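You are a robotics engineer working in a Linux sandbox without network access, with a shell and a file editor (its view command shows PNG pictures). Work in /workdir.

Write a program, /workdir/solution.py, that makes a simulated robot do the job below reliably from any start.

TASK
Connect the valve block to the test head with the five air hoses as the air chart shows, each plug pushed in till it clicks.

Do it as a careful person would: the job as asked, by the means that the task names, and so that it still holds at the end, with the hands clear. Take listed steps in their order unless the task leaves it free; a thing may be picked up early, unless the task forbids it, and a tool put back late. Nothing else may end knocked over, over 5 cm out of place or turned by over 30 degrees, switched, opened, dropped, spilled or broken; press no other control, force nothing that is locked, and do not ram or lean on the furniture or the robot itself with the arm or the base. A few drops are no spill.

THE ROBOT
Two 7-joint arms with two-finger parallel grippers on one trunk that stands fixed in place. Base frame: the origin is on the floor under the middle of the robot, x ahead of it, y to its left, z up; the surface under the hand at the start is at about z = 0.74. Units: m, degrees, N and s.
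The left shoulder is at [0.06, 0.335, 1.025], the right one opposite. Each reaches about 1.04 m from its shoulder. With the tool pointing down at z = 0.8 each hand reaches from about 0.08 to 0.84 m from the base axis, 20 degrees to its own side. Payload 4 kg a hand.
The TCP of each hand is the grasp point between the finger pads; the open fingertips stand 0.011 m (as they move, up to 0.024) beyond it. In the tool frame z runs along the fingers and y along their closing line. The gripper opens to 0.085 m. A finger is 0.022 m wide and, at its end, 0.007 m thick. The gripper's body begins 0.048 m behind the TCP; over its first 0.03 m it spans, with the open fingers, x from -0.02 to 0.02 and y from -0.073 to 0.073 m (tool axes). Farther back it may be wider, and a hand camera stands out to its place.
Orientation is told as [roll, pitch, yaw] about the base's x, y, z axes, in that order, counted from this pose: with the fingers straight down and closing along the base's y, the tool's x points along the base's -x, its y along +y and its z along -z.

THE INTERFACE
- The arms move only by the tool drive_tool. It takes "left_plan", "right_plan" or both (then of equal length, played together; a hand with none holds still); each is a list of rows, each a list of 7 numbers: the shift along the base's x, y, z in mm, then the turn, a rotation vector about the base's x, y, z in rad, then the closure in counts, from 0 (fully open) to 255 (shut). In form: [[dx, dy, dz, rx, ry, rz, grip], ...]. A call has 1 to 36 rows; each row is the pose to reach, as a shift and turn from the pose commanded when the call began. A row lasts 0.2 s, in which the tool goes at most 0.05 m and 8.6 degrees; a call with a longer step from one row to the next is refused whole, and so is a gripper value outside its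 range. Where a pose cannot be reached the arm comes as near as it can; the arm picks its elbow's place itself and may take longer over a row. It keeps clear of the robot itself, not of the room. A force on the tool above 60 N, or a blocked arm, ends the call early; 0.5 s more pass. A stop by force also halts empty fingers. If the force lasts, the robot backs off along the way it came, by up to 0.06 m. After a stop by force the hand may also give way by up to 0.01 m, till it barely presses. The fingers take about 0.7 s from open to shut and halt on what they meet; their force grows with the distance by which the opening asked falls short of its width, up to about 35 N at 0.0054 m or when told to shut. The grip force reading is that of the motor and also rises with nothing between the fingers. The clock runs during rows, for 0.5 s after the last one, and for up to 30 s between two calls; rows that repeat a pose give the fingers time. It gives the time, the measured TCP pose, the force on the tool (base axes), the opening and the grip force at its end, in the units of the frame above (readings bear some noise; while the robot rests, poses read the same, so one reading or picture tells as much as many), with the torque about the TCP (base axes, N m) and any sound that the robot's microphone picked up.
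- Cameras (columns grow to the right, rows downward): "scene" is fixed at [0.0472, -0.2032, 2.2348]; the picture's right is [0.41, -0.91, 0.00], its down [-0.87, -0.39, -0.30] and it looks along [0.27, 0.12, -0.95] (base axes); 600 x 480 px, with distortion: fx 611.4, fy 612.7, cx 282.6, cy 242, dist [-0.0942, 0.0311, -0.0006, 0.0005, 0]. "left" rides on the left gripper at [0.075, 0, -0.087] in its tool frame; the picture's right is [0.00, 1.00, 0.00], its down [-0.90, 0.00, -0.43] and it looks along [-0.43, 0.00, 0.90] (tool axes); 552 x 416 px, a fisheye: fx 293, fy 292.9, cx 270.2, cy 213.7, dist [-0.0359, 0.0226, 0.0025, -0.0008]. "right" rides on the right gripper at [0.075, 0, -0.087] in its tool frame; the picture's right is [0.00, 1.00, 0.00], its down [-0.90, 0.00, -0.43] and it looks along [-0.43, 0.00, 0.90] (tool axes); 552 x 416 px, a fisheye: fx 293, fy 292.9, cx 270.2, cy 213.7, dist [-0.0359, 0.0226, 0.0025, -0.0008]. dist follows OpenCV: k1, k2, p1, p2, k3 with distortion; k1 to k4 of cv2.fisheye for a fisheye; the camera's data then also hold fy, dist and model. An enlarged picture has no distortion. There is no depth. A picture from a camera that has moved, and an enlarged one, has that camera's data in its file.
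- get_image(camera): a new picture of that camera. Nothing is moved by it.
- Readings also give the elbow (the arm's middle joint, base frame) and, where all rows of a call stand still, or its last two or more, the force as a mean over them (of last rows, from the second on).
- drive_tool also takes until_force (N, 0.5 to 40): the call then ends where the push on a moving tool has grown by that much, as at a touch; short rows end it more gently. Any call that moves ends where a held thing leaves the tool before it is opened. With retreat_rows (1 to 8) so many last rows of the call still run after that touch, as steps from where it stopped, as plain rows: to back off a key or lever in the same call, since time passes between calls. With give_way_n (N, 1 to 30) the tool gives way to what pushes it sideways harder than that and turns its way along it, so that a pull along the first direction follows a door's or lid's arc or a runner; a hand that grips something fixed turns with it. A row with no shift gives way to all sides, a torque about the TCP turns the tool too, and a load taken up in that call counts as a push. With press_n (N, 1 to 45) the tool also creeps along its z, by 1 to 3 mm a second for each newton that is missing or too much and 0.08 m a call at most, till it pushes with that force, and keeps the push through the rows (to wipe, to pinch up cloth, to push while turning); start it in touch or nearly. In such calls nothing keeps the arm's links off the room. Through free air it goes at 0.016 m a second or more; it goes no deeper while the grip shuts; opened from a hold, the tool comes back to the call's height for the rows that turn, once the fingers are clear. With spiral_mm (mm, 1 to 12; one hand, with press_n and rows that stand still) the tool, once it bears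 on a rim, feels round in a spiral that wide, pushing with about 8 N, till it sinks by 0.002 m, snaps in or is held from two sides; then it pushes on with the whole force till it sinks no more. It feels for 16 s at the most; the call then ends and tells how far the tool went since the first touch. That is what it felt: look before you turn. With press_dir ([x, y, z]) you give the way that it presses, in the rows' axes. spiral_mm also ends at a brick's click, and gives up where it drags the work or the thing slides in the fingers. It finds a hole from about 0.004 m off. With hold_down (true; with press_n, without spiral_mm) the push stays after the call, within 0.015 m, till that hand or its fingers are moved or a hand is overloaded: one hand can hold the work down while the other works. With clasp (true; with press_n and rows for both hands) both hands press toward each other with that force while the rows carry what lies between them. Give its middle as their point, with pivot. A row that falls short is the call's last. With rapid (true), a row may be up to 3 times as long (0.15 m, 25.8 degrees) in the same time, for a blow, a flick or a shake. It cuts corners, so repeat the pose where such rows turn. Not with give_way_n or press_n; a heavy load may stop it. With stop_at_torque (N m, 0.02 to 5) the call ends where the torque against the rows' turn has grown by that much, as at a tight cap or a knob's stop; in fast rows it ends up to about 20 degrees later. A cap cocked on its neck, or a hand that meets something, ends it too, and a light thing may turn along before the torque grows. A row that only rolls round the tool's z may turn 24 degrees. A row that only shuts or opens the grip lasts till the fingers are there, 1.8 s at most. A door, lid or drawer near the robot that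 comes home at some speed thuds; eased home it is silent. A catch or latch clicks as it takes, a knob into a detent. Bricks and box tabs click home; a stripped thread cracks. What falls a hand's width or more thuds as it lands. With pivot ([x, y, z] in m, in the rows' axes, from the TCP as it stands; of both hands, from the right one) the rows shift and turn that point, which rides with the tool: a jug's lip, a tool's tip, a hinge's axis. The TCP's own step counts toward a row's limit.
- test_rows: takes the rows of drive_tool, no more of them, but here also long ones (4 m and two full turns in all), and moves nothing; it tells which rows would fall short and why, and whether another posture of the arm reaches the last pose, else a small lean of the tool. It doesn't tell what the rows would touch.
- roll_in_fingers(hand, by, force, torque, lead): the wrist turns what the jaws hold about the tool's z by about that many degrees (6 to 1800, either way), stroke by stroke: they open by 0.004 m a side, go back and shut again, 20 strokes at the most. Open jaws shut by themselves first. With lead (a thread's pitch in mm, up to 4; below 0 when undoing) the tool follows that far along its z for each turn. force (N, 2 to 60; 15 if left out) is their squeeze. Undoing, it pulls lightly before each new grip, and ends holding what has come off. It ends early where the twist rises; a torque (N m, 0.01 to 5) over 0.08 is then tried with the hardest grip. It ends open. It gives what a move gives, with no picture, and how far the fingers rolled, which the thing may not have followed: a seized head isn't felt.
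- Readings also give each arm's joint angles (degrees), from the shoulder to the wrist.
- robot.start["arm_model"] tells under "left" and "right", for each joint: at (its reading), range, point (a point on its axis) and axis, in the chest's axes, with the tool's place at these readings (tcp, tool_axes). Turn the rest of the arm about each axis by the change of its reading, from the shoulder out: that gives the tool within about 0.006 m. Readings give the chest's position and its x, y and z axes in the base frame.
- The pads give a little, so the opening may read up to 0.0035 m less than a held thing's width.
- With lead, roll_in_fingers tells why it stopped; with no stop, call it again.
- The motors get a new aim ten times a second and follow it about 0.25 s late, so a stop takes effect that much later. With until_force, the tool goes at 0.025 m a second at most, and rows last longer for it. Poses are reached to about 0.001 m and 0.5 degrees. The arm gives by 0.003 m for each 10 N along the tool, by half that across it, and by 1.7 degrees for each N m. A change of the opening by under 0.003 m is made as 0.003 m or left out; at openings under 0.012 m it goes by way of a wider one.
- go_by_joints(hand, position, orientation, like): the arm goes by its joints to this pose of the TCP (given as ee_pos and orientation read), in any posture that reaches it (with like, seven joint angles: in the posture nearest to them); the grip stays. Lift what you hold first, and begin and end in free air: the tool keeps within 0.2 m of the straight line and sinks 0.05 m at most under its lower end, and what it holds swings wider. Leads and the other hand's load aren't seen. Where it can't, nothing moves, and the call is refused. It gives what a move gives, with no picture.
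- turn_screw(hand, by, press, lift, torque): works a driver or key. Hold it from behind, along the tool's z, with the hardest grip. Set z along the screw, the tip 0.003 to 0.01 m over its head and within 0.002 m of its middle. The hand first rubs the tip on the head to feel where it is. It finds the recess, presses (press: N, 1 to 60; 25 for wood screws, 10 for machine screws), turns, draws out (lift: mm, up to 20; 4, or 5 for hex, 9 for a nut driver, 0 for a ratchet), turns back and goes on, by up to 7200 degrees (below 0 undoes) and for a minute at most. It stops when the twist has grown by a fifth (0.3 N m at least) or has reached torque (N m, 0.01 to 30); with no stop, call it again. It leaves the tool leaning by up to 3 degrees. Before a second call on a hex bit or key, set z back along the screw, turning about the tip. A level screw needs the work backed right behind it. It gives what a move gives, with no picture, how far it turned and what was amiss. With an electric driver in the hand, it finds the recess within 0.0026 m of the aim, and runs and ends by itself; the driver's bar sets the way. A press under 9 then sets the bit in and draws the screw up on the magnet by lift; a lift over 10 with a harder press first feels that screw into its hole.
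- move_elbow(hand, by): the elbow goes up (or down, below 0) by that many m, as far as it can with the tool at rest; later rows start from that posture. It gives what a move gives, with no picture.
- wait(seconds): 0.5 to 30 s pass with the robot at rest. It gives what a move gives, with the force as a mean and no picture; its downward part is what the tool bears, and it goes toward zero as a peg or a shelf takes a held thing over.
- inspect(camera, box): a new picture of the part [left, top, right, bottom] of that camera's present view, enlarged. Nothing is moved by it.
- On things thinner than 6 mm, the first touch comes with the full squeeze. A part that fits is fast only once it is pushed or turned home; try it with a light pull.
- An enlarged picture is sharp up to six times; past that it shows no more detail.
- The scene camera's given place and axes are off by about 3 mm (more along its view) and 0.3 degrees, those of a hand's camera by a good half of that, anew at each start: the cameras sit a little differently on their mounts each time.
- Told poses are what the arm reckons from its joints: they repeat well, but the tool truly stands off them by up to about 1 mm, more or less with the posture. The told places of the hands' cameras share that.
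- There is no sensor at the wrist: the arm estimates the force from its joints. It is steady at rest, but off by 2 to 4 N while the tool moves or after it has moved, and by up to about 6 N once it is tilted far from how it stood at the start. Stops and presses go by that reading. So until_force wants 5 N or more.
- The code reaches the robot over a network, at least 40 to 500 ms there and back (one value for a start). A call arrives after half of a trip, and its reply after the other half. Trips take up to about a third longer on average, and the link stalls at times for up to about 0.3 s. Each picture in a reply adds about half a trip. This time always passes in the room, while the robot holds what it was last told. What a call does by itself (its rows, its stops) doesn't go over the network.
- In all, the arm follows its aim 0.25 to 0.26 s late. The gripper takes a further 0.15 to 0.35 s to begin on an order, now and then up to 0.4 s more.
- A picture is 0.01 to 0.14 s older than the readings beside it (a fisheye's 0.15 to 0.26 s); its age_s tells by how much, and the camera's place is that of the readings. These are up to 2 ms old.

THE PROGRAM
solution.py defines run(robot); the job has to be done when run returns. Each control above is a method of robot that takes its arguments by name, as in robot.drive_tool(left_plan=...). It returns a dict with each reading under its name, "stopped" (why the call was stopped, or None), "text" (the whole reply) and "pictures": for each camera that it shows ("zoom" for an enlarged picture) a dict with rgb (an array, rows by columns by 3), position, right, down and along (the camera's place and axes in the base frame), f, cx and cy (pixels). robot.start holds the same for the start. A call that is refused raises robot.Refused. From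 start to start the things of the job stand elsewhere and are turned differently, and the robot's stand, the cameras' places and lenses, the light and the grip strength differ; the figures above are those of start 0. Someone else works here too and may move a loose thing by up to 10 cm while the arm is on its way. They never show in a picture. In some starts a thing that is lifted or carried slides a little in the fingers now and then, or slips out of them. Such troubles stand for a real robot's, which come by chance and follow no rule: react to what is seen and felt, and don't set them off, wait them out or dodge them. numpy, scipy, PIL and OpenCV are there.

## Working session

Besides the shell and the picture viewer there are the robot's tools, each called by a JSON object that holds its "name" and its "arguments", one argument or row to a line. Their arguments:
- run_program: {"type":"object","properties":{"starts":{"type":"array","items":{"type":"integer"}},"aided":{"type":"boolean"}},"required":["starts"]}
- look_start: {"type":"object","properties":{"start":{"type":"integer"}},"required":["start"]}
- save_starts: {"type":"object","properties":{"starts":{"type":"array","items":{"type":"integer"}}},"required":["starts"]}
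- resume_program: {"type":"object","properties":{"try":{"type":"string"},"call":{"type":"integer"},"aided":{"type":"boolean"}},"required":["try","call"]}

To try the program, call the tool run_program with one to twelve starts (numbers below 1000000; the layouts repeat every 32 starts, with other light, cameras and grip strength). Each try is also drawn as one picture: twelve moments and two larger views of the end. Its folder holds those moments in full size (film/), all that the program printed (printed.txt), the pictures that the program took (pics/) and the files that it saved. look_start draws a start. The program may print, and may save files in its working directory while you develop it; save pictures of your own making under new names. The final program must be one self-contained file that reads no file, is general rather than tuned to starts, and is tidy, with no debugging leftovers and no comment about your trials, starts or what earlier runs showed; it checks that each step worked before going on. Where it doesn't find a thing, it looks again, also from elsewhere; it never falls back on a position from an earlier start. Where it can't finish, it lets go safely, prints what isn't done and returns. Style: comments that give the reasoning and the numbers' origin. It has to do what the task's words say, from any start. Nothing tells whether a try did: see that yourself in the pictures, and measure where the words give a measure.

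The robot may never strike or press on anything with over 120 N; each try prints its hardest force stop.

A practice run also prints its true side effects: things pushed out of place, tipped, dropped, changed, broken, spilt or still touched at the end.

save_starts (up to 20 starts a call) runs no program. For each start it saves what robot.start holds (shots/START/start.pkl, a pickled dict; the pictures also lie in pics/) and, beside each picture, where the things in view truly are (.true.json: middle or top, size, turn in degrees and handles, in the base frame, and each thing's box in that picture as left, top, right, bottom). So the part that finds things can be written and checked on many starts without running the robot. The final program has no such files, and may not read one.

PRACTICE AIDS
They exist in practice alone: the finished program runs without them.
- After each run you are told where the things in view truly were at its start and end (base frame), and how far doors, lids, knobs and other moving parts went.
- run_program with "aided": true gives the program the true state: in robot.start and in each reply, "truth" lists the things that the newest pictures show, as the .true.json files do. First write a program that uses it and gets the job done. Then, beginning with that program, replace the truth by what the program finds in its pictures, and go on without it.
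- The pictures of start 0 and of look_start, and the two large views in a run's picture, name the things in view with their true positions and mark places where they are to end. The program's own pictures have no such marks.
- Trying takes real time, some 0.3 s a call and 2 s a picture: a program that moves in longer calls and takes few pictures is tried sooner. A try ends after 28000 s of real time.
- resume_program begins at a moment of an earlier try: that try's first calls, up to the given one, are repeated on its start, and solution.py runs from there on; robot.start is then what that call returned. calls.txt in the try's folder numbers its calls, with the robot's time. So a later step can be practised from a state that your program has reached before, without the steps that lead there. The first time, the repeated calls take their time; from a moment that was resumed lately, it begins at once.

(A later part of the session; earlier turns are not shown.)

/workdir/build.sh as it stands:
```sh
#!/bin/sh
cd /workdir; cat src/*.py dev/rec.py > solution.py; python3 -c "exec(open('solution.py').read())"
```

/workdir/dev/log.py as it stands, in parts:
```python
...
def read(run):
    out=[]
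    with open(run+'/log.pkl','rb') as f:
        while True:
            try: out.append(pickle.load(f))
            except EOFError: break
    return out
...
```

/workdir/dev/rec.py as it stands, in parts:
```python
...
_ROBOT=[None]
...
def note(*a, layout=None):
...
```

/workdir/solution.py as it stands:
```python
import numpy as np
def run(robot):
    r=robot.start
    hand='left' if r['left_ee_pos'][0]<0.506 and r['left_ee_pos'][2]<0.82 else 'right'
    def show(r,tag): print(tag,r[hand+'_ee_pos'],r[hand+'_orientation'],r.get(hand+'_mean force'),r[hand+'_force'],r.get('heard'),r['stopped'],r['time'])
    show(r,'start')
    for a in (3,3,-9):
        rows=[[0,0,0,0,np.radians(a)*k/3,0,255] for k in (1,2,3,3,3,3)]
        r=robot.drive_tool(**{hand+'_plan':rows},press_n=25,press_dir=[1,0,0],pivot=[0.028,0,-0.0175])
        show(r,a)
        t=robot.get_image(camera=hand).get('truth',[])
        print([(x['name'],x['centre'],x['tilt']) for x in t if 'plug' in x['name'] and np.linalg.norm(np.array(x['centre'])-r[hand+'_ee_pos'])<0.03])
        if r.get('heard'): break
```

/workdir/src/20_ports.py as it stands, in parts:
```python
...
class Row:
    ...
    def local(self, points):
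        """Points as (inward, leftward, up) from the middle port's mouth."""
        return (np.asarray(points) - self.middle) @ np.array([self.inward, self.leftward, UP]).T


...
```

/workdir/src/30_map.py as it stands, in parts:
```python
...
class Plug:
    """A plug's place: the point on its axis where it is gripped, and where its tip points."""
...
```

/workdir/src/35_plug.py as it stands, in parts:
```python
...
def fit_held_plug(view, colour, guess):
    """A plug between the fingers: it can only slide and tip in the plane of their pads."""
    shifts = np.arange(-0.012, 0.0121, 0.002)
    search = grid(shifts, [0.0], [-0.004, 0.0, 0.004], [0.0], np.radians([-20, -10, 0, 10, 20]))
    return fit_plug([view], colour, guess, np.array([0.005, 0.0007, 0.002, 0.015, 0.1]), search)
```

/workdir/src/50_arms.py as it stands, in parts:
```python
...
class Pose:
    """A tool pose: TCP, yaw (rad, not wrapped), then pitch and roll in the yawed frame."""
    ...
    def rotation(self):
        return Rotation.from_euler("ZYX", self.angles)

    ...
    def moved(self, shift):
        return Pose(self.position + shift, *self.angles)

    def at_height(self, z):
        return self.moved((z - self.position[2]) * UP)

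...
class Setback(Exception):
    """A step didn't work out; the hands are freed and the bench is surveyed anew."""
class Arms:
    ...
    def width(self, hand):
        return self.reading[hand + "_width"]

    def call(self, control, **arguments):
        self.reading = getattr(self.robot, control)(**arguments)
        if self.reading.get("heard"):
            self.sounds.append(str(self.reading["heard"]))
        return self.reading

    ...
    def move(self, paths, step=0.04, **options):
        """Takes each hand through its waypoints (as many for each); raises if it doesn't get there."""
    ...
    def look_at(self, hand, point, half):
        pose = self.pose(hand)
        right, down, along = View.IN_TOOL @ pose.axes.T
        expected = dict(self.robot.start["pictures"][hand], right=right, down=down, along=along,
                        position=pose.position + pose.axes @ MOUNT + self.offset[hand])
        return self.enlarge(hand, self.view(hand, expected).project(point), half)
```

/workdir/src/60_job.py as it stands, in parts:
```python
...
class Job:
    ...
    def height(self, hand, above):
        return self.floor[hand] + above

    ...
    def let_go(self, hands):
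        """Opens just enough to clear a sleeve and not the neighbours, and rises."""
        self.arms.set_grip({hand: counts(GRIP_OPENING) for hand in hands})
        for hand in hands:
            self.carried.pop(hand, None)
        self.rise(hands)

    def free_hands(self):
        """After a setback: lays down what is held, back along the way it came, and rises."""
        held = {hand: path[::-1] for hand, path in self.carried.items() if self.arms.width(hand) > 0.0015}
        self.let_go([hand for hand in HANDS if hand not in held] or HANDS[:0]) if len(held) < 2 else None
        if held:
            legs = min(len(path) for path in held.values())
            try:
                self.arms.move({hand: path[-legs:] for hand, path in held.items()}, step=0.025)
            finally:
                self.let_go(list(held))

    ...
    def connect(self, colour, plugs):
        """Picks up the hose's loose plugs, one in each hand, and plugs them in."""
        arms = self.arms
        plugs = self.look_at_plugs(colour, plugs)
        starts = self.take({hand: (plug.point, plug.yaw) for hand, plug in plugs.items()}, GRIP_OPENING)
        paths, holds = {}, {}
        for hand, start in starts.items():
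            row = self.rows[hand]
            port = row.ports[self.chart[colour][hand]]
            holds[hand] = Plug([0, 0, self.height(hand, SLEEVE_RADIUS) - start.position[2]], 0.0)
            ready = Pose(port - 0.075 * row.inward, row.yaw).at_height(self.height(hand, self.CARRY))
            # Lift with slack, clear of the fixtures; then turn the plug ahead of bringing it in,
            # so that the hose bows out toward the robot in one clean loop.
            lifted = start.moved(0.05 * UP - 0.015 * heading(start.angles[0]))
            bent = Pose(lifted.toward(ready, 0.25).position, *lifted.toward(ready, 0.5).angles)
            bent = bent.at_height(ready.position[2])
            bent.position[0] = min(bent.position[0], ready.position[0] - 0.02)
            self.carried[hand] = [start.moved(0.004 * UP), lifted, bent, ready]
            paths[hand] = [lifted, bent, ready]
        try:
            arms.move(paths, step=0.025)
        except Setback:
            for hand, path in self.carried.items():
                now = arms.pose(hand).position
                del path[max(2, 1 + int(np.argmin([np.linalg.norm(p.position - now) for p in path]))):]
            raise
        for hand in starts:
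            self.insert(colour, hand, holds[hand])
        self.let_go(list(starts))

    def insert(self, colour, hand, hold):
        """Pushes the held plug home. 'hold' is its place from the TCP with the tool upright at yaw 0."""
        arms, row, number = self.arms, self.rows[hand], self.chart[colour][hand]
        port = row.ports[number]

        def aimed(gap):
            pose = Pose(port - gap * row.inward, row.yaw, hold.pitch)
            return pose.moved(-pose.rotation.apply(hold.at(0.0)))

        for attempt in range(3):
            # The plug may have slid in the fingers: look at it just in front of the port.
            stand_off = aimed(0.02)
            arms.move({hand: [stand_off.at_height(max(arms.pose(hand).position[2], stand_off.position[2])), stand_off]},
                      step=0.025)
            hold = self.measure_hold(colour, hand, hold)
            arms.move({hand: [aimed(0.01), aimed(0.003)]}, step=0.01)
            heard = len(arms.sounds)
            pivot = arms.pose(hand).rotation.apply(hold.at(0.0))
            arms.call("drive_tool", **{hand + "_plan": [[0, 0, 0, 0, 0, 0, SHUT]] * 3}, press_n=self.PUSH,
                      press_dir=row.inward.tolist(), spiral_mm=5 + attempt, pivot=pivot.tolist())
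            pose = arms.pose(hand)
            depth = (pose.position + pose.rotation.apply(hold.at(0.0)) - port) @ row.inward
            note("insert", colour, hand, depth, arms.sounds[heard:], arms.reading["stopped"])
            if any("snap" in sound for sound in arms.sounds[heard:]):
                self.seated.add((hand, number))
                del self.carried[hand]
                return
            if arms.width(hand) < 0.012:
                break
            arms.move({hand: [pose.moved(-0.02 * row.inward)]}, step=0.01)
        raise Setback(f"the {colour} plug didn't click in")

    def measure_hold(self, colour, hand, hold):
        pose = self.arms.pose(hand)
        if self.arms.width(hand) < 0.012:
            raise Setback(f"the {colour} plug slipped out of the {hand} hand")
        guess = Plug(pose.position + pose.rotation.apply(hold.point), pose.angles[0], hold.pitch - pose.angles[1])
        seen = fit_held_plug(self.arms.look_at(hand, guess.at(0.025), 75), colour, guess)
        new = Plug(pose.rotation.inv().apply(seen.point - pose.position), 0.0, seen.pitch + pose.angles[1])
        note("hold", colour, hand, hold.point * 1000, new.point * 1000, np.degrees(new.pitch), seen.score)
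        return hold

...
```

View /workdir/view/m.png

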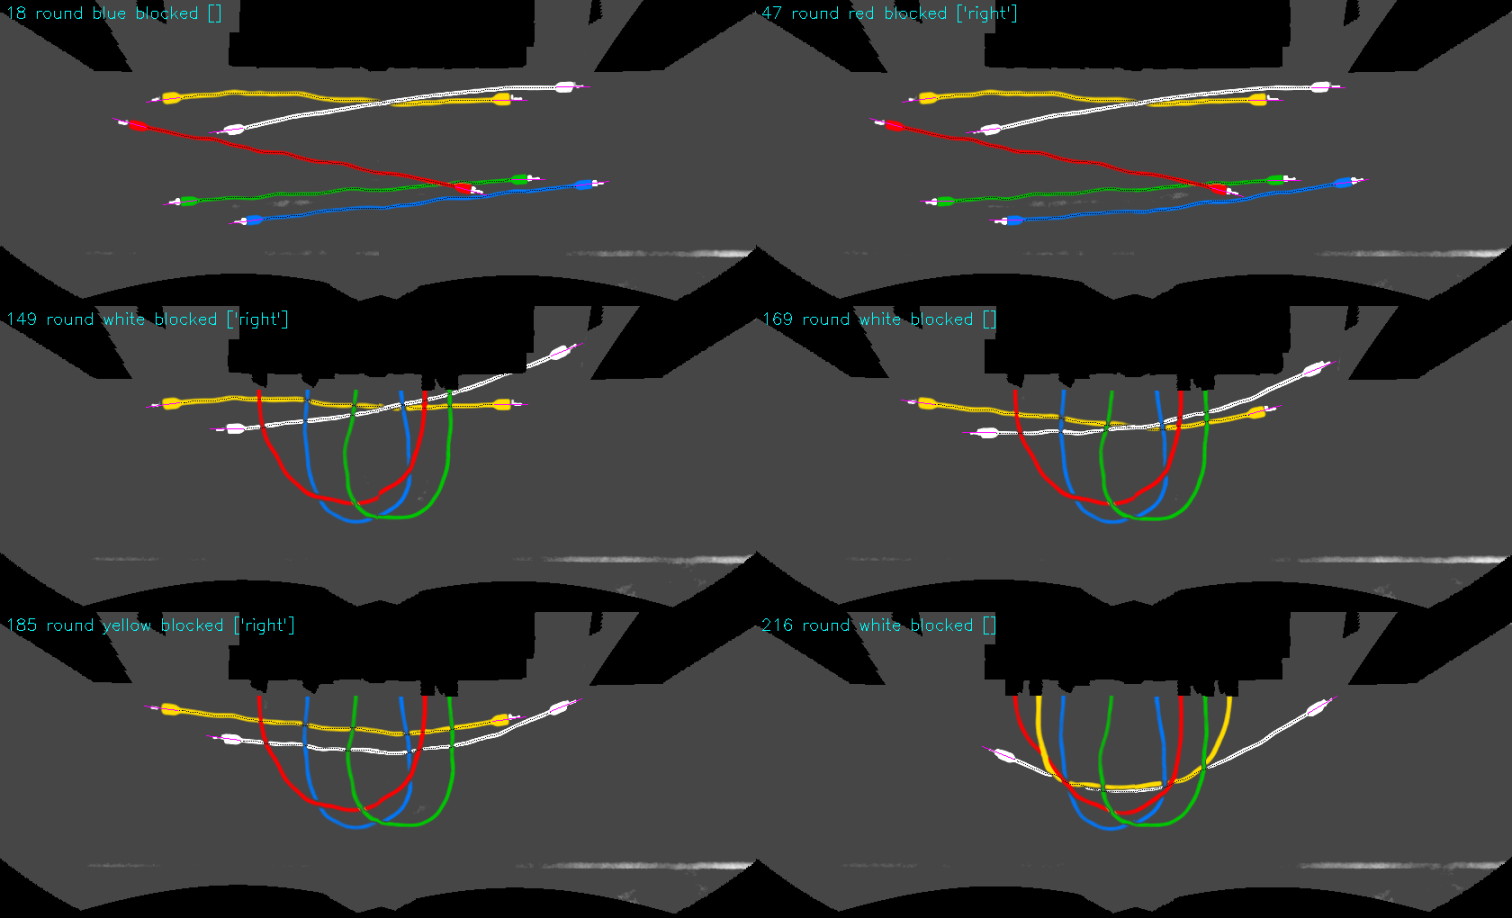

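```bash
cd /workdir && python3 - <<'E'
s=open('src/60_job.py').read()
a=s.index("    def insert(self"); b=s.index("    def measure_hold")
s=s[:a]+'''    def insert(self, colour, hand, hold):
        """Pushes the held plug home. 'hold' is its place from the TCP with the tool upright at yaw 0."""
        arms, row, number = self.arms, self.rows[hand], self.chart[colour][hand]
        port = row.ports[number]

        def tip():
            pose = arms.pose(hand)
            return pose.position + pose.rotation.apply(hold.at(0.0))

        def press(turns, **options):
            """Presses toward the port while the tool pitches by these angles; tells whether it clicked."""
            pivot = tip() - max((tip() - port) @ row.inward, 0.0) / 2 * row.inward - arms.pose(hand).position
            rows = [[0, 0, 0, *(np.radians(turn) * row.leftward).tolist(), SHUT] for turn in turns]
            heard = len(arms.sounds)
            arms.call("drive_tool", **{hand + "_plan": rows}, press_n=self.PUSH, press_dir=row.inward.tolist(),
                      pivot=pivot.tolist(), **options)
            note("press", colour, hand, turns[-1], 1000 * row.local(tip() - port + row.middle), arms.sounds[heard:], str(arms.reading["stopped"])[28:70])
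            return any("snap" in sound for sound in arms.sounds[heard:])

        for attempt in range(3):
            stand_off = Pose(port - 0.015 * row.inward, row.yaw, hold.pitch)
            stand_off = stand_off.moved(-stand_off.rotation.apply(hold.at(0.0)))
            arms.move({hand: [stand_off.at_height(max(arms.pose(hand).position[2], stand_off.position[2])), stand_off]},
                      step=0.025)
            hold = self.measure_hold(colour, hand, hold)
            clicked = press([0, 0, 0], spiral_mm=5 + attempt)
            # A nipple that is cocked by 4 degrees jams half way in; rocking it under the push frees it.
            for turn in (3, 3, -9, -3):
                if not clicked and (tip() - port) @ row.inward > 0.003:
                    clicked = press(turn * np.minimum(np.arange(1, 7) / 3, 1))
            if clicked:
                self.seated.add((hand, number))
                del self.carried[hand]
                return
            if arms.width(hand) < 0.012:
                break
            arms.move({hand: [arms.pose(hand).moved(-0.02 * row.inward)]}, step=0.01)
        raise Setback(f"the {colour} plug didn't click in")

'''+s[b:]
s=s.replace('''holds[hand] = Plug([0, 0, self.height(hand, SLEEVE_RADIUS) - start.position[2]], 0.0)''','''holds[hand] = Plug([0, 0, self.height(hand, SLEEVE_RADIUS) - start.position[2]], 0.0, np.radians(1.5))''')
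s=s.replace('''        self.let_go([hand for hand in HANDS if hand not in held] or HANDS[:0]) if len(held) < 2 else None
''','''        if len(held) < 2:
            self.let_go([hand for hand in HANDS if hand not in held])
''')
s=s.replace('''        seen = fit_held_plug(self.arms.look_at(hand, guess.at(0.025), 75), colour, guess)
        new = Plug(pose.rotation.inv().apply(seen.point - pose.position), 0.0, seen.pitch + pose.angles[1])
        note("hold", colour, hand, hold.point * 1000, new.point * 1000, np.degrees(new.pitch), seen.score)
''','''        self.arms.look_at(hand, guess.at(0.025), 75)
        note("hold", colour, hand, true_hold(colour, pose))
''')
open('src/60_job.py','w').write(s)
s=open('dev/rec.py').read()
s+='''
def true_hold(colour,pose):
    P=[t for t in _ROBOT[0].last.get('truth',[]) if t['name']==colour+' hose plug']
    P=sorted(P,key=lambda t:np.linalg.norm(np.array(t['centre'])-pose.position))[:1]
    return ' '.join('%s tilt %.0f yaw %s'%(np.round(1000*pose.rotation.inv().apply(np.array(t['centre'])-pose.position),1),t.get('tilt',0)-90+np.degrees(pose.angles[1]),t['yaw']) for t in P)
'''
open('dev/rec.py','w').write(s)
E
./build.sh
```

```text
(no output)
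```

{"name": "run_program", "arguments": {
  "starts": [1,2,3,5],
  "aided": true
}}

```text
start 1: the program ran to its end; ended at 283 s after 150 calls; force stops 0; side effects: none; picture: runs/013_start1/film.png
truly, at the start (base frame, m): blue air hose middle [0.311, 0.066, 0.744]; blue hose plug middle [0.297, 0.351, 0.748], turned -177.0 degrees; blue hose plug middle [0.326, -0.219, 0.748], turned 3.0 degrees; red air hose middle [0.36, -0.03, 0.744]; red hose plug middle [0.348, 0.254, 0.748], turned -178.0 degrees; red hose plug middle [0.372, -0.315, 0.748], turned 2.0 degrees; green air hose middle [0.448, 0.084, 0.744]; green hose plug middle [0.485, 0.366, 0.748], turned 173.0 degrees; green hose plug middle [0.411, -0.199, 0.748], turned -7.0 degrees; yellow air hose middle [0.531, 0.07, 0.746]; yellow hose plug middle [0.53, 0.352, 0.748], turned 168.0 degrees; yellow hose plug middle [0.563, -0.212, 0.748], turned 3.0 degrees; white air hose middle [0.525, 0.078, 0.744]; white hose plug middle [0.598, 0.352, 0.748], turned 170.0 degrees; white hose plug middle [0.486, -0.2, 0.748], turned 6.0 degrees
truly, at the end (base frame, m): blue air hose middle [0.432, 0.009, 0.77]; blue hose plug middle [0.57, 0.13, 0.792], turned 90.0 degrees; blue hose plug middle [0.57, -0.058, 0.792], turned 90.0 degrees; red air hose middle [0.444, 0.034, 0.769]; red hose plug middle [0.57, 0.202, 0.792], turned 90.0 degrees; red hose plug middle [0.57, -0.094, 0.791], turned 90.0 degrees; green air hose middle [0.429, -0.038, 0.765]; green hose plug middle [0.57, 0.058, 0.791], turned 89.0 degrees; green hose plug middle [0.57, -0.13, 0.792], turned 91.0 degrees; yellow air hose middle [0.446, 0.004, 0.765]; yellow hose plug middle [0.57, 0.166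, 0.792], turned 90.0 degrees; yellow hose plug middle [0.57, -0.165, 0.792], turned 88.0 degrees; white air hose middle [0.443, -0.035, 0.766]; white hose plug middle [0.57, 0.094, 0.792], turned 90.0 degrees; white hose plug middle [0.57, -0.202, 0.792], turned 89.0 degrees; air chart middle [0.778, 0.34, 0.873], turned -81.0 degrees
Trying again: the right hand fell short of [ 0.563 -0.126  0.89 ]
Trying again: the right hand fell short of [ 0.562 -0.093  0.89 ]
Trying again: the right hand fell short of [ 0.562 -0.057  0.89 ]
Trying again: the right hand fell short of [ 0.562 -0.166  0.89 ]
Trying again: the right hand fell short of [ 0.563 -0.202  0.89 ]
Not connected: []
cpu 14.8

start 2: the program ran to its end; ended at 312 s after 156 calls; force stops 0; side effects: none; picture: runs/013_start2/film.png
truly, at the start (base frame, m): blue air hose middle [0.365, -0.106, 0.744]; blue hose plug middle [0.365, 0.179, 0.748], turned 180.0 degrees; blue hose plug middle [0.364, -0.391, 0.748], turned 0.0 degrees; red air hose middle [0.515, -0.025, 0.744]; red hose plug middle [0.516, 0.26, 0.748], turned -177.0 degrees; red hose plug middle [0.516, -0.31, 0.748], turned 0.0 degrees; green air hose middle [0.455, -0.172, 0.744]; green hose plug middle [0.458, 0.113, 0.748], turned 179.0 degrees; green hose plug middle [0.453, -0.457, 0.748], turned -1.0 degrees; yellow air hose middle [0.55, -0.104, 0.745]; yellow hose plug middle [0.484, 0.172, 0.748], turned -158.0 degrees; yellow hose plug middle [0.596, -0.385, 0.748], turned 9.0 degrees; white air hose middle [0.606, -0.171, 0.744]; white hose plug middle [0.576, 0.112, 0.748], turned -174.0 degrees; white hose plug middle [0.636, -0.455, 0.748], turned 6.0 degrees
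truly, at the end (base frame, m): blue air hose middle [0.479, -0.084, 0.768]; blue hose plug middle [0.62, 0.03, 0.792], turned 90.0 degrees; blue hose plug middle [0.62, -0.158, 0.791], turned 90.0 degrees; red air hose middle [0.495, -0.068, 0.765]; red hose plug middle [0.62, 0.102, 0.792], turned 92.0 degrees; red hose plug middle [0.62, -0.194, 0.791], turned 90.0 degrees; green air hose middle [0.48, -0.118, 0.766]; green hose plug middle [0.62, -0.042, 0.792], turned 90.0 degrees; green hose plug middle [0.62, -0.23, 0.792], turned 90.0 degrees; yellow air hose middle [0.497, -0.103, 0.764]; yellow hose plug middle [0.62, 0.066, 0.792], turned 92.0 degrees; yellow hose plug middle [0.62, -0.266, 0.791], turned 90.0 degrees; white air hose middle [0.493, -0.134, 0.768]; white hose plug middle [0.62, -0.006, 0.792], turned -92.0 degrees; white hose plug middle [0.62, -0.302, 0.792], turned -91.0 degrees; air chart middle [0.844, 0.229, 0.873], turned -85.0 degrees
Trying again: the right hand fell short of [ 0.612 -0.266  0.89 ]
Trying again: the right hand fell short of [ 0.611 -0.23   0.89 ]
Trying again: the right hand fell short of [ 0.611 -0.158  0.89 ]
Trying again: the right hand fell short of [ 0.611 -0.194  0.89 ]
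Not connected: []
cpu 13.6

start 3: the program ran to its end; ended at 638 s after 315 calls; force stops 0; side effects: none; picture: runs/013_start3/film.png
truly, at the start (base frame, m): blue air hose middle [0.283, -0.124, 0.744]; blue hose plug middle [0.295, 0.16, 0.748], turned 177.0 degrees; blue hose plug middle [0.27, -0.409, 0.748], turned -3.0 degrees; red air hose middle [0.318, 0.018, 0.744]; red hose plug middle [0.306, 0.303, 0.748], turned -178.0 degrees; red hose plug middle [0.329, -0.267, 0.748], turned 2.0 degrees; green air hose middle [0.466, 0.009, 0.746]; green hose plug middle [0.463, 0.294, 0.748], turned 176.0 degrees; green hose plug middle [0.476, -0.275, 0.748], turned 2.0 degrees; yellow air hose middle [0.41, 0.051, 0.744]; yellow hose plug middle [0.429, 0.336, 0.748], turned 176.0 degrees; yellow hose plug middle [0.391, -0.233, 0.748], turned -4.0 degrees; white air hose middle [0.466, -0.124, 0.744]; white hose plug middle [0.494, 0.159, 0.748], turned 174.0 degrees; white hose plug middle [0.442, -0.408, 0.748], turned -3.0 degrees; air chart middle [0.738, 0.245, 0.873], turned -71.0 degrees
truly, at the end (base frame, m): blue air hose middle [0.279, -0.124, 0.744]; blue hose plug middle [0.296, 0.16, 0.748], turned 171.0 degrees; blue hose plug middle [0.27, -0.409, 0.748], turned -3.0 degrees; red air hose middle [0.389, 0.003, 0.768]; red hose plug middle [0.52, 0.152, 0.791], turned 90.0 degrees; red hose plug middle [0.52, -0.144, 0.791], turned 90.0 degrees; green air hose middle [0.391, -0.063, 0.764]; green hose plug middle [0.52, 0.009, 0.792], turned 88.0 degrees; green hose plug middle [0.52, -0.18, 0.792], turned 91.0 degrees; yellow air hose middle [0.395, -0.048, 0.77]; yellow hose plug middle [0.519,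 0.116, 0.792], turned 91.0 degrees; yellow hose plug middle [0.52, -0.216, 0.792], turned 89.0 degrees; white air hose middle [0.389, -0.102, 0.768]; white hose plug middle [0.52, 0.044, 0.791], turned 91.0 degrees; white hose plug middle [0.52, -0.252, 0.791], turned 90.0 degrees; air chart middle [0.738, 0.245, 0.873], turned -71.0 degrees
Trying again: the right hand fell short of [ 0.511 -0.18   0.89 ]
Trying again: the right hand fell short of [ 0.513 -0.216  0.89 ]
Trying again: the right hand fell short of [ 0.511 -0.252  0.89 ]
Trying again: the left hand fell short of [0.51  0.152 0.889]
Trying again: the right hand fell short of [ 0.271 -0.399  0.765]
Trying again: the right hand fell short of [ 0.271 -0.399  0.765]
Trying again: the right hand fell short of [ 0.271 -0.399  0.765]
Trying again: the right hand fell short of [ 0.271 -0.399  0.765]
Trying again: the right hand fell short of [ 0.271 -0.399  0.765]
Trying again: the right hand fell short of [ 0.271 -0.399  0.765]
Trying again: the right hand fell short of [ 0.271 -0.399  0.765]
Trying again: the right hand fell short of [ 0.271 -0.399  0.765]
Trying again: the right hand fell short of [ 0.271 -0.399  0.765]
Trying again: the right hand fell short of [ 0.271 -0.399  0.765]
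Trying again: the right hand fell short of [ 0.271 -0.399  0.765]
Trying again: the right hand fell short of [ 0.271 -0.399  0.765]
Trying again: the right hand fell short of [ 0.271 -0.399  0.765]
Trying again: the right hand fell short of [ 0.271 -0.399  0.765]
Trying again: the right hand fell short of [ 0.271 -0.399  0.765]
Trying again: the right hand fell short of [ 0.271 -0.399  0.765]
Trying again: the right hand fell short of [ 0.271 -0.399  0.765]
Not connected: [('blue', 'left'), ('blue', 'right')]
cpu 27.6

start 5: the program crashed; ended at 302 s after 159 calls; force stops 0; side effects: none; picture: runs/013_start5/film.png
truly, at the start (base frame, m): blue air hose middle [0.275, 0.024, 0.744]; blue hose plug middle [0.298, 0.308, 0.748], turned 175.0 degrees; blue hose plug middle [0.251, -0.26, 0.748], turned -5.0 degrees; red air hose middle [0.345, -0.128, 0.744]; red hose plug middle [0.3, 0.154, 0.748], turned -171.0 degrees; red hose plug middle [0.39, -0.409, 0.748], turned 9.0 degrees; green air hose middle [0.429, 0.02, 0.745]; green hose plug middle [0.378, 0.3, 0.748], turned -171.0 degrees; green hose plug middle [0.474, -0.261, 0.748], turned 5.0 degrees; yellow air hose middle [0.445, 0.005, 0.746]; yellow hose plug middle [0.475, 0.287, 0.748], turned 180.0 degrees; yellow hose plug middle [0.387, -0.273, 0.748], turned -13.0 degrees; white air hose middle [0.435, -0.103, 0.745]; white hose plug middle [0.387, 0.169, 0.749], turned -154.0 degrees; white hose plug middle [0.426, -0.385, 0.748], turned 1.0 degrees; air chart middle [0.698, 0.331, 0.873], turned -76.0 degrees
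truly, at the end (base frame, m): blue air hose middle [0.275, 0.024, 0.744]; blue hose plug middle [0.298, 0.308, 0.748], turned 175.0 degrees; blue hose plug middle [0.251, -0.26, 0.748], turned -5.0 degrees; red air hose middle [0.39, 0.003, 0.764]; red hose plug middle [0.52, 0.152, 0.791], turned 90.0 degrees; red hose plug middle [0.52, -0.144, 0.791], turned 90.0 degrees; green air hose middle [0.367, 0.018, 0.747]; green hose plug middle [0.391, 0.3, 0.748], turned 172.0 degrees; green hose plug middle [0.416, -0.256, 0.748], turned 26.0 degrees; yellow air hose middle [0.394, -0.048, 0.769]; yellow hose plug middle [0.52, 0.116, 0.791], turned 86.0 degrees; yellow hose plug middle [0.52, -0.216, 0.791], turned 94.0 degrees; white air hose middle [0.396, -0.124, 0.765]; white hose plug middle [0.52, 0.043, 0.792], turned 92.0 degrees; white hose plug middle [0.516, -0.252, 0.791], turned 89.0 degrees; air chart middle [0.698, 0.331, 0.873], turned -76.0 degrees
Trying again: the left hand fell short of [0.297 0.298 0.785]
Trying again: the left hand fell short of [0.297 0.298 0.785]
Trying again: the left hand fell short of [0.297 0.298 0.785]
Trying again: the left hand fell short of [0.297 0.298 0.785]
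Trying again: the right hand fell short of [ 0.51  -0.144  0.89 ]
Trying again: the right hand fell short of [ 0.511 -0.216  0.89 ]
Trying again: the right hand fell short of [ 0.312 -0.206  0.769]
Traceback (most recent call last):
  File "solution.py", line 1316, in do
    self.work_round()
    ~~~~~~~~~~~~~~~^^
  File "solution.py", line 1304, in work_round
    self.shift(colour, min(plans, key=lambda plan: plan.cost))
    ~~~~~~~~~~^^^^^^^^^^^^^^^^^^^^^^^^^^^^^^^^^^^^^^^^^^^^^^^^
  File "solution.py", line 1200, in shift
    self.arms.move({hand: [start.moved(0.02 * UP), goal.moved(0.02 * UP), goal.moved(0.005 * UP)]}, step=0.02)
    ~~~~~~~~~~~~~~^^^^^^^^^^^^^^^^^^^^^^^^^^^^^^^^^^^^^^^^^^^^^^^^^^^^^^^^^^^^^^^^^^^^^^^^^^^^^^^^^^^^^^^^^^^^
  File "solution.py", line 951, in move
    raise Setback(f"the {hand} hand fell short of {goal.position.round(3)}")
<run_path>.Setback: the right hand fell short of [ 0.312 -0.206  0.769]

During handling of the above exception, another exception occurred:

Traceback (most recent call last):
  File "solution.py", line 1354, in run
    _run(Recorder(robot))
    ~~~~^^^^^^^^^^^^^^^^^
  File "solution.py", line 1325, in run
    job.do()
    ~~~~~~^^
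  File "solution.py", line 1319, in do
    self.free_hands()
    ~~~~~~~~~~~~~~~^^
  File "solution.py", line 1185, in free_hands
    self.arms.move({hand: path[-legs:] for hand, path in held.items()}, step=0.025)
    ~~~~~~~~~~~~~~^^^^^^^^^^^^^^^^^^^^^^^^^^^^^^^^^^^^^^^^^^^^^^^^^^^^^^^^^^^^^^^^^
  File "solution.py", line 951, in move
    raise Setback(f"the {hand} hand fell short of {goal.position.round(3)}")
<run_path>.Setback: the right hand fell short of [ 0.402 -0.206  0.768]
```

```bash
cd /workdir; for s in 1 2; do cat runs/013_start$s/notes.txt | cut -c1-170; done
```

```text
[18] round green blocked []
[28] hold green left [  9.4   0.1 -17.9] tilt 0 yaw 90.0
[29] press green left 0 [10.5 -0.4  0.2] [] : it sank and bears again, or is held from
[30] press green left 3 [10.5 -0.4 -2.2] [] 
[31] press green left 3 [10.8 -0.5 -4.1] [] 
[32] press green left -9 [15.4 -0.5 -3. ] ['snap'] 
[34] hold green right [ 10.1  -0.6 -16.8] tilt -0 yaw 90.0
[35] press green right 0 [9.  0.1 0.5] [] ): it sank and bears again, or is held fro
[36] press green right 3 [ 9.8  0.2 -2.3] [] 
[37] press green right 3 [10.6  0.1 -4. ] [] 
[38] press green right -9 [14.7  0.2 -3.1] ['snap'] 
[40] PRINT Trying again: the right hand fell short of [ 0.563 -0.126  0.89 ]
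[44] round red blocked []
[54] hold red left [ 10.5  -0.1 -17.5] tilt 0 yaw 90.0
[55] press red left 0 [13.3 -0.4 -0.2] ['snap'] : it sank and bears again, or is held from
[57] hold red right [ 10.2   0.2 -17.6] tilt -0 yaw 90.0
[58] press red right 0 [9.3 0.  0.5] [] ): it sank and bears again, or is held fro
[59] press red right 3 [ 9.5  0.1 -2. ] [] 
[60] press red right 3 [ 9.9  0.2 -3.8] [] 
[61] press red right -9 [14.5  0.  -2.7] ['snap'] 
[63] PRINT Trying again: the right hand fell short of [ 0.562 -0.093  0.89 ]
[67] round blue blocked []
[77] hold blue left [  9.3   0.8 -16.7] tilt 4 yaw 90.0
[78] press blue left 0 [14.7 -0.4 -1.5] ['snap'] : it sank and bears again, or is held from
[80] hold blue right [ 10.2  -0.5 -17.1] tilt -0 yaw 90.0
[81] press blue right 0 [ 8.9 -0.1  0.5] [] ): it sank and bears again, or is held fro
[82] press blue right 3 [14.2  0.1 -2.4] ['snap'] 
[84] PRINT Trying again: the right hand fell short of [ 0.562 -0.057  0.89 ]
[88] round yellow blocked ['right']
[88] shift Shift(cost=np.float64(0.1880162890813644), hand='right', point=array([0.5375, 0.0004, 0.7462]), yaw=np.float64(-1.5678625438369054), move=array([-0.075, -0.   
[98] round yellow blocked []
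[108] hold yellow left [ 10.2   0.3 -17.5] tilt 0 yaw 90.0
[109] press yellow left 0 [13.5 -0.3  0.1] ['snap'] : it sank and bears again, or is held from
[111] hold yellow right [ 10.3  -0.3 -17.2] tilt -3 yaw 90.0
[112] press yellow right 0 [7.1 0.1 1.1] [] ): it sank and bears again, or is held fro
[113] press yellow right 3 [ 7.9 -0.  -1.9] [] 
[114] press yellow right 3 [ 8.1 -0.1 -3.3] [] 
[115] press yellow right -9 [15.   0.1 -2.7] ['snap'] 
[117] PRINT Trying again: the right hand fell short of [ 0.562 -0.166  0.89 ]
[121] round white blocked ['left']
[121] shift Shift(cost=np.float64(0.03237419035454907), hand='left', point=array([0.5864, 0.3124, 0.7462]), yaw=np.float64(1.2972949313811792), move=array([-0.015, -0.   
[131] round white blocked []
[141] hold white left [ 11.1  -0.3 -16.6] tilt 3 yaw 90.0
[142] press white left 0 [12.6 -0.4 -0.8] ['snap'] : it sank and bears again, or is held from
[144] hold white right [  9.6   0.2 -17. ] tilt 1 yaw 90.0
[145] press white right 0 [10.1  0.1  0.4] [] ): it sank and bears again, or is held fro
[146] press white right 3 [15.   0.2 -2.8] ['snap'] 
[148] PRINT Trying again: the right hand fell short of [ 0.563 -0.202  0.89 ]
[150] PRINT Not connected: []
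[150] PRINT cpu 14.8
[18] round yellow blocked []
[28] hold yellow left [ 11.1  -0.5 -17. ] tilt -2 yaw 91.0
[29] press yellow left 0 [6.7 0.2 1. ] [] : it sank and bears again, or is held from
[30] press yellow left 3 [ 7.3 -0.3 -1.3] [] 
[31] press yellow left 3 [ 7.4 -0.1 -3. ] [] 
[32] press yellow left -9 [14.  -0.3 -2.3] ['snap'] 
[34] hold yellow right [ 10.4   0.2 -16.7] tilt 0 yaw 90.0
[35] press yellow right 0 [9.3 0.1 0.6] [] ): it sank and bears again, or is held fro
[36] press yellow right 3 [ 9.4 -0.1 -1.8] [] 
[37] press yellow right 3 [ 9.6  0.2 -3.6] [] 
[38] press yellow right -9 [13.9  0.2 -2.5] ['snap'] 
[40] PRINT Trying again: the right hand fell short of [ 0.612 -0.266  0.89 ]
[44] round green blocked []
[54] hold green left [ 10.6   0.4 -16.4] tilt 4 yaw 90.0
[55] press green left 0 [13.2 -0.1 -0.7] ['snap'] : it sank and bears again, or is held from
[57] hold green right [ 10.8   0.3 -17.6] tilt -0 yaw 90.0
[58] press green right 0 [ 9.1 -0.   0.3] [] ): it sank and bears again, or is held fro
[59] press green right 3 [ 9.4  0.1 -2.3] [] 
[60] press green right 3 [ 9.5  0.3 -3.6] [] 
[61] press green right -9 [14.7  0.3 -3. ] ['snap'] 
[63] PRINT Trying again: the right hand fell short of [ 0.611 -0.23   0.89 ]
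[67] round blue blocked []
[77] hold blue left [  9.9   0.5 -16.8] tilt 0 yaw 90.0
[78] press blue left 0 [9.1 0.  0.7] [] : it sank and bears again, or is held from
[79] press blue left 3 [ 9.4 -0.1 -1.4] [] 
[80] press blue left 3 [ 9.6 -0.2 -3.2] [] 
[81] press blue left -9 [14.3 -0.4 -2.3] ['snap'] 
[83] hold blue right [  9.3  -0.1 -16.8] tilt 0 yaw 90.0
[84] press blue right 0 [10.7  0.2  0.4] [] ): it sank and bears again, or is held fro
[85] press blue right 3 [11.1  0.3 -1.7] [] 
[86] press blue right 3 [11.4  0.2 -3.2] [] 
[87] press blue right -9 [15.3  0.3 -2.5] ['snap'] 
[89] PRINT Trying again: the right hand fell short of [ 0.611 -0.158  0.89 ]
[93] round red blocked []
[103] hold red left [ 10.3  -0.3 -17.7] tilt -1 yaw 90.0
[104] press red left 0 [ 8.8 -0.1  0.6] [] : it sank and bears again, or is held from
[105] press red left 3 [ 9.1 -0.3 -1.7] [] 
[106] press red left 3 [ 9.4 -0.2 -3.5] [] 
[107] press red left -9 [13.6 -0.  -2.5] ['snap'] 
[109] hold red right [ 10.7   0.5 -17.3] tilt 0 yaw 90.0
[110] press red right 0 [9.7 0.2 0.6] [] ): it sank and bears again, or is held fro
[111] press red right 3 [10.1  0.4 -2.1] [] 
[112] press red right 3 [10.4  0.2 -3.6] [] 
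[113] press red right -9 [14.6  0.2 -2.6] ['snap'] 
[115] PRINT Trying again: the right hand fell short of [ 0.611 -0.194  0.89 ]
[119] round white blocked ['left']
[119] shift Shift(cost=np.float64(0.16900059844632698), hand='left', point=array([ 0.5935, -0.1   ,  0.7459]), yaw=np.float64(1.5837005389102037), move=array([-0.045, -0.
[129] round white blocked ['left']
[129] shift Shift(cost=np.float64(0.08946062437132235), hand='left', point=array([0.5342, 0.005 , 0.7459]), yaw=np.float64(1.4628370474241268), move=array([-0.015, -0.   
[139] round white blocked []
[149] hold white left [ 11.1   0.  -16.8] tilt 1 yaw -89.0
[150] press white left 0 [12.7 -0.1 -0.9] ['snap'] : it sank and bears again, or is held from
[152] hold white right [  9.8   0.5 -16.3] tilt 2 yaw -92.0
[153] press white right 0 [13.8 -0.1 -1.1] ['snap'] ): it sank and bears again, or is held fro
[156] PRINT Not connected: []
[156] PRINT cpu 13.6
```

```bash
cd /workdir && for s in 3 5; do cat runs/013_start$s/notes.txt | cut -c1-170 | head -64; done
```

```text
[18] round green blocked []
[28] hold green left [ 11.   -0.5 -16.8] tilt -1 yaw 91.0
[29] press green left 0 [7.9 0.1 0.3] [] : it sank and bears again, or is held from
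[30] press green left 3 [ 8.2 -0.1 -2. ] [] 
[31] press green left 3 [ 8.2 -0.1 -3.7] [] 
[32] press green left -9 [12.9 -0.2 -2.6] ['snap'] 
[34] hold green right [ 11.1   0.1 -17.4] tilt 1 yaw 90.0
[35] press green right 0 [8.9 0.1 0.3] [] ): it sank and bears again, or is held fro
[36] press green right 3 [ 9.8 -0.1 -1.6] [] 
[37] press green right 3 [10.1 -0.3 -3.5] [] 
[38] press green right -9 [13.9 -0.1 -2.5] ['snap'] 
[40] PRINT Trying again: the right hand fell short of [ 0.511 -0.18   0.89 ]
[44] round yellow blocked []
[54] hold yellow left [ 11.4  -0.  -16.1] tilt 1 yaw 91.0
[55] press yellow left 0 [ 8.9 -0.   0.6] [] : it sank and bears again, or is held from
[56] press yellow left 3 [ 8.9 -0.2 -1.9] [] 
[57] press yellow left 3 [ 9.2 -0.1 -3.2] [] 
[58] press yellow left -9 [13.6 -0.1 -2.9] ['snap'] 
[60] hold yellow right [ 10.1  -0.3 -16.5] tilt 1 yaw 90.0
[61] press yellow right 0 [12.2 -0.   0.1] [] ): it sank and bears again, or is held fro
[62] press yellow right 3 [13.9  0.  -2.2] ['snap'] 
[64] PRINT Trying again: the right hand fell short of [ 0.513 -0.216  0.89 ]
[68] round white blocked ['left']
[68] shift Shift(cost=np.float64(0.22720139531175396), hand='left', point=array([ 0.4726, -0.0557,  0.7456]), yaw=np.float64(1.4219787844245526), move=array([-0.045,  0.0
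[78] round white blocked []
[88] hold white left [ 10.3  -0.4 -16.7] tilt 0 yaw 91.0
[89] press white left 0 [ 9.3 -0.   0.4] [] : it sank and bears again, or is held from
[90] press white left 3 [ 9.7 -0.2 -1.6] [] 
[91] press white left 3 [ 9.9 -0.1 -3.6] [] 
[92] press white left -9 [14.  -0.2 -2.4] ['snap'] 
[94] hold white right [ 10.3   0.2 -17.2] tilt -0 yaw 90.0
[95] press white right 0 [9.7 0.1 0.3] [] ): it sank and bears again, or is held fro
[96] press white right 3 [10.1  0.1 -1.9] [] 
[97] press white right 3 [10.1 -0.1 -3.4] [] 
[98] press white right -9 [14.5  0.1 -2.4] ['snap'] 
[100] PRINT Trying again: the right hand fell short of [ 0.511 -0.252  0.89 ]
[104] round red blocked []
[114] hold red left [ 11.1   0.1 -15.8] tilt 1 yaw 90.0
[115] press red left 0 [9.1 0.  0.3] [] : it sank and bears again, or is held from
[116] press red left 3 [ 9.5 -0.2 -1.7] [] 
[117] press red left 3 [ 9.7 -0.1 -3.4] [] 
[118] press red left -9 [13.8 -0.2 -2.7] ['snap'] 
[120] hold red right [  9.5   0.5 -16.7] tilt 0 yaw 90.0
[121] press red right 0 [ 9.2 -0.1  0.9] [] 
[122] press red right 3 [ 9.6 -0.4 -0.5] [] 
[123] press red right 3 [ 9.8 -0.2 -1.6] [] 
[124] press red right -9 [14.9 -0.2 -0.5] ['snap'] 
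[126] PRINT Trying again: the left hand fell short of [0.51  0.152 0.889]
[130] round blue blocked []
[136] PRINT Trying again: the right hand fell short of [ 0.271 -0.399  0.765]
[141] round blue blocked []
[147] PRINT Trying again: the right hand fell short of [ 0.271 -0.399  0.765]
[152] round blue blocked []
[158] PRINT Trying again: the right hand fell short of [ 0.271 -0.399  0.765]
[163] round blue blocked []
[169] PRINT Trying again: the right hand fell short of [ 0.271 -0.399  0.765]
[174] round blue blocked []
[180] PRINT Trying again: the right hand fell short of [ 0.271 -0.399  0.765]
[185] round blue blocked []
[191] PRINT Trying again: the right hand fell short of [ 0.271 -0.399  0.765]
[196] round blue blocked []
[202] PRINT Trying again: the right hand fell short of [ 0.271 -0.399  0.765]
[207] round blue blocked []
[213] PRINT Trying again: the right hand fell short of [ 0.271 -0.399  0.765]
[20] round blue blocked []
[24] PRINT Trying again: the left hand fell short of [0.297 0.298 0.785]
[29] round blue blocked []
[33] PRINT Trying again: the left hand fell short of [0.297 0.298 0.785]
[38] round blue blocked []
[42] PRINT Trying again: the left hand fell short of [0.297 0.298 0.785]
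[47] round blue blocked []
[51] PRINT Trying again: the left hand fell short of [0.297 0.298 0.785]
[56] round white blocked []
[66] hold white left [ 10.3  -0.4 -20.1] tilt -1 yaw 91.0
[67] press white left 0 [ 9.6  0.2 -1.5] [] : it sank and bears again, or is held from
[68] press white left 3 [ 9.7  0.  -3.4] [] 
[69] press white left 3 [ 9.8 -0.  -5.8] [] 
[70] press white left -9 [15.2 -0.3 -4.4] ['snap'] 
[72] hold white right [ 10.3   0.1 -16.5] tilt 0 yaw 90.0
[73] press white right 0 [13.5  0.3 -0.1] ['snap'] ): it sank and bears again, or is held fro
[78] round yellow blocked ['right']
[78] shift Shift(cost=np.float64(0.12002938676687032), hand='right', point=array([ 0.4129, -0.1221,  0.7458]), yaw=np.float64(-1.7362088392928314), move=array([-0.03, -0.
[88] round red blocked ['left']
[88] shift Shift(cost=np.float64(0.049849328879944366), hand='left', point=array([0.3055, 0.1059, 0.7458]), yaw=np.float64(1.7073256309101417), move=array([ 0.03, -0.  , 
[98] round red blocked []
[108] hold red left [ 10.8   0.1 -17.5] tilt -0 yaw 90.0
[109] press red left 0 [9.1 0.1 0.3] [] : it sank and bears again, or is held from
[110] press red left 3 [ 9.4 -0.1 -1.9] [] 
[111] press red left 3 [ 9.6 -0.1 -3.3] [] 
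[112] press red left -9 [13.9 -0.2 -2.4] ['snap'] 
[114] hold red right [ 10.5   0.2 -16.7] tilt 1 yaw 90.0
[115] press red right 0 [9.1 0.1 0.5] [] ): it sank and bears again, or is held fro
[116] press red right 3 [ 9.2  0.6 -1.3] [] 
[117] press red right 3 [ 9.4  0.4 -2.9] [] 
[118] press red right -9 [13.7  0.3 -2.1] ['snap'] 
[120] PRINT Trying again: the right hand fell short of [ 0.51  -0.144  0.89 ]
[124] round yellow blocked []
[134] hold yellow left [ 10.6  -0.5 -18. ] tilt -1 yaw 93.0
[135] press yellow left 0 [ 8.9 -0.   0.3] [] : it sank and bears again, or is held from
[136] press yellow left 3 [ 9.2 -0.4 -1.8] [] 
[137] press yellow left 3 [ 9.2 -0.  -3.2] [] 
[138] press yellow left -9 [13.8 -0.2 -2.4] ['snap'] 
[140] hold yellow right [ 11.    0.9 -16.3] tilt -0 yaw 86.0
[141] press yellow right 0 [8.6 0.3 0.2] [] ): it sank and bears again, or is held fro
[142] press yellow right 3 [ 9.   0.4 -2.1] [] 
[143] press yellow right 3 [ 9.   0.4 -3.3] [] 
[144] press yellow right -9 [13.8  0.5 -2.6] ['snap'] 
[146] PRINT Trying again: the right hand fell short of [ 0.511 -0.216  0.89 ]
[150] round green blocked ['right']
[150] shift Shift(cost=np.float64(0.0749320168694752), hand='right', point=array([ 0.4025, -0.2061,  0.7458]), yaw=np.float64(-1.1086235554794701), move=array([-0.09, -0.
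[155] PRINT Trying again: the right hand fell short of [ 0.312 -0.206  0.769]
```

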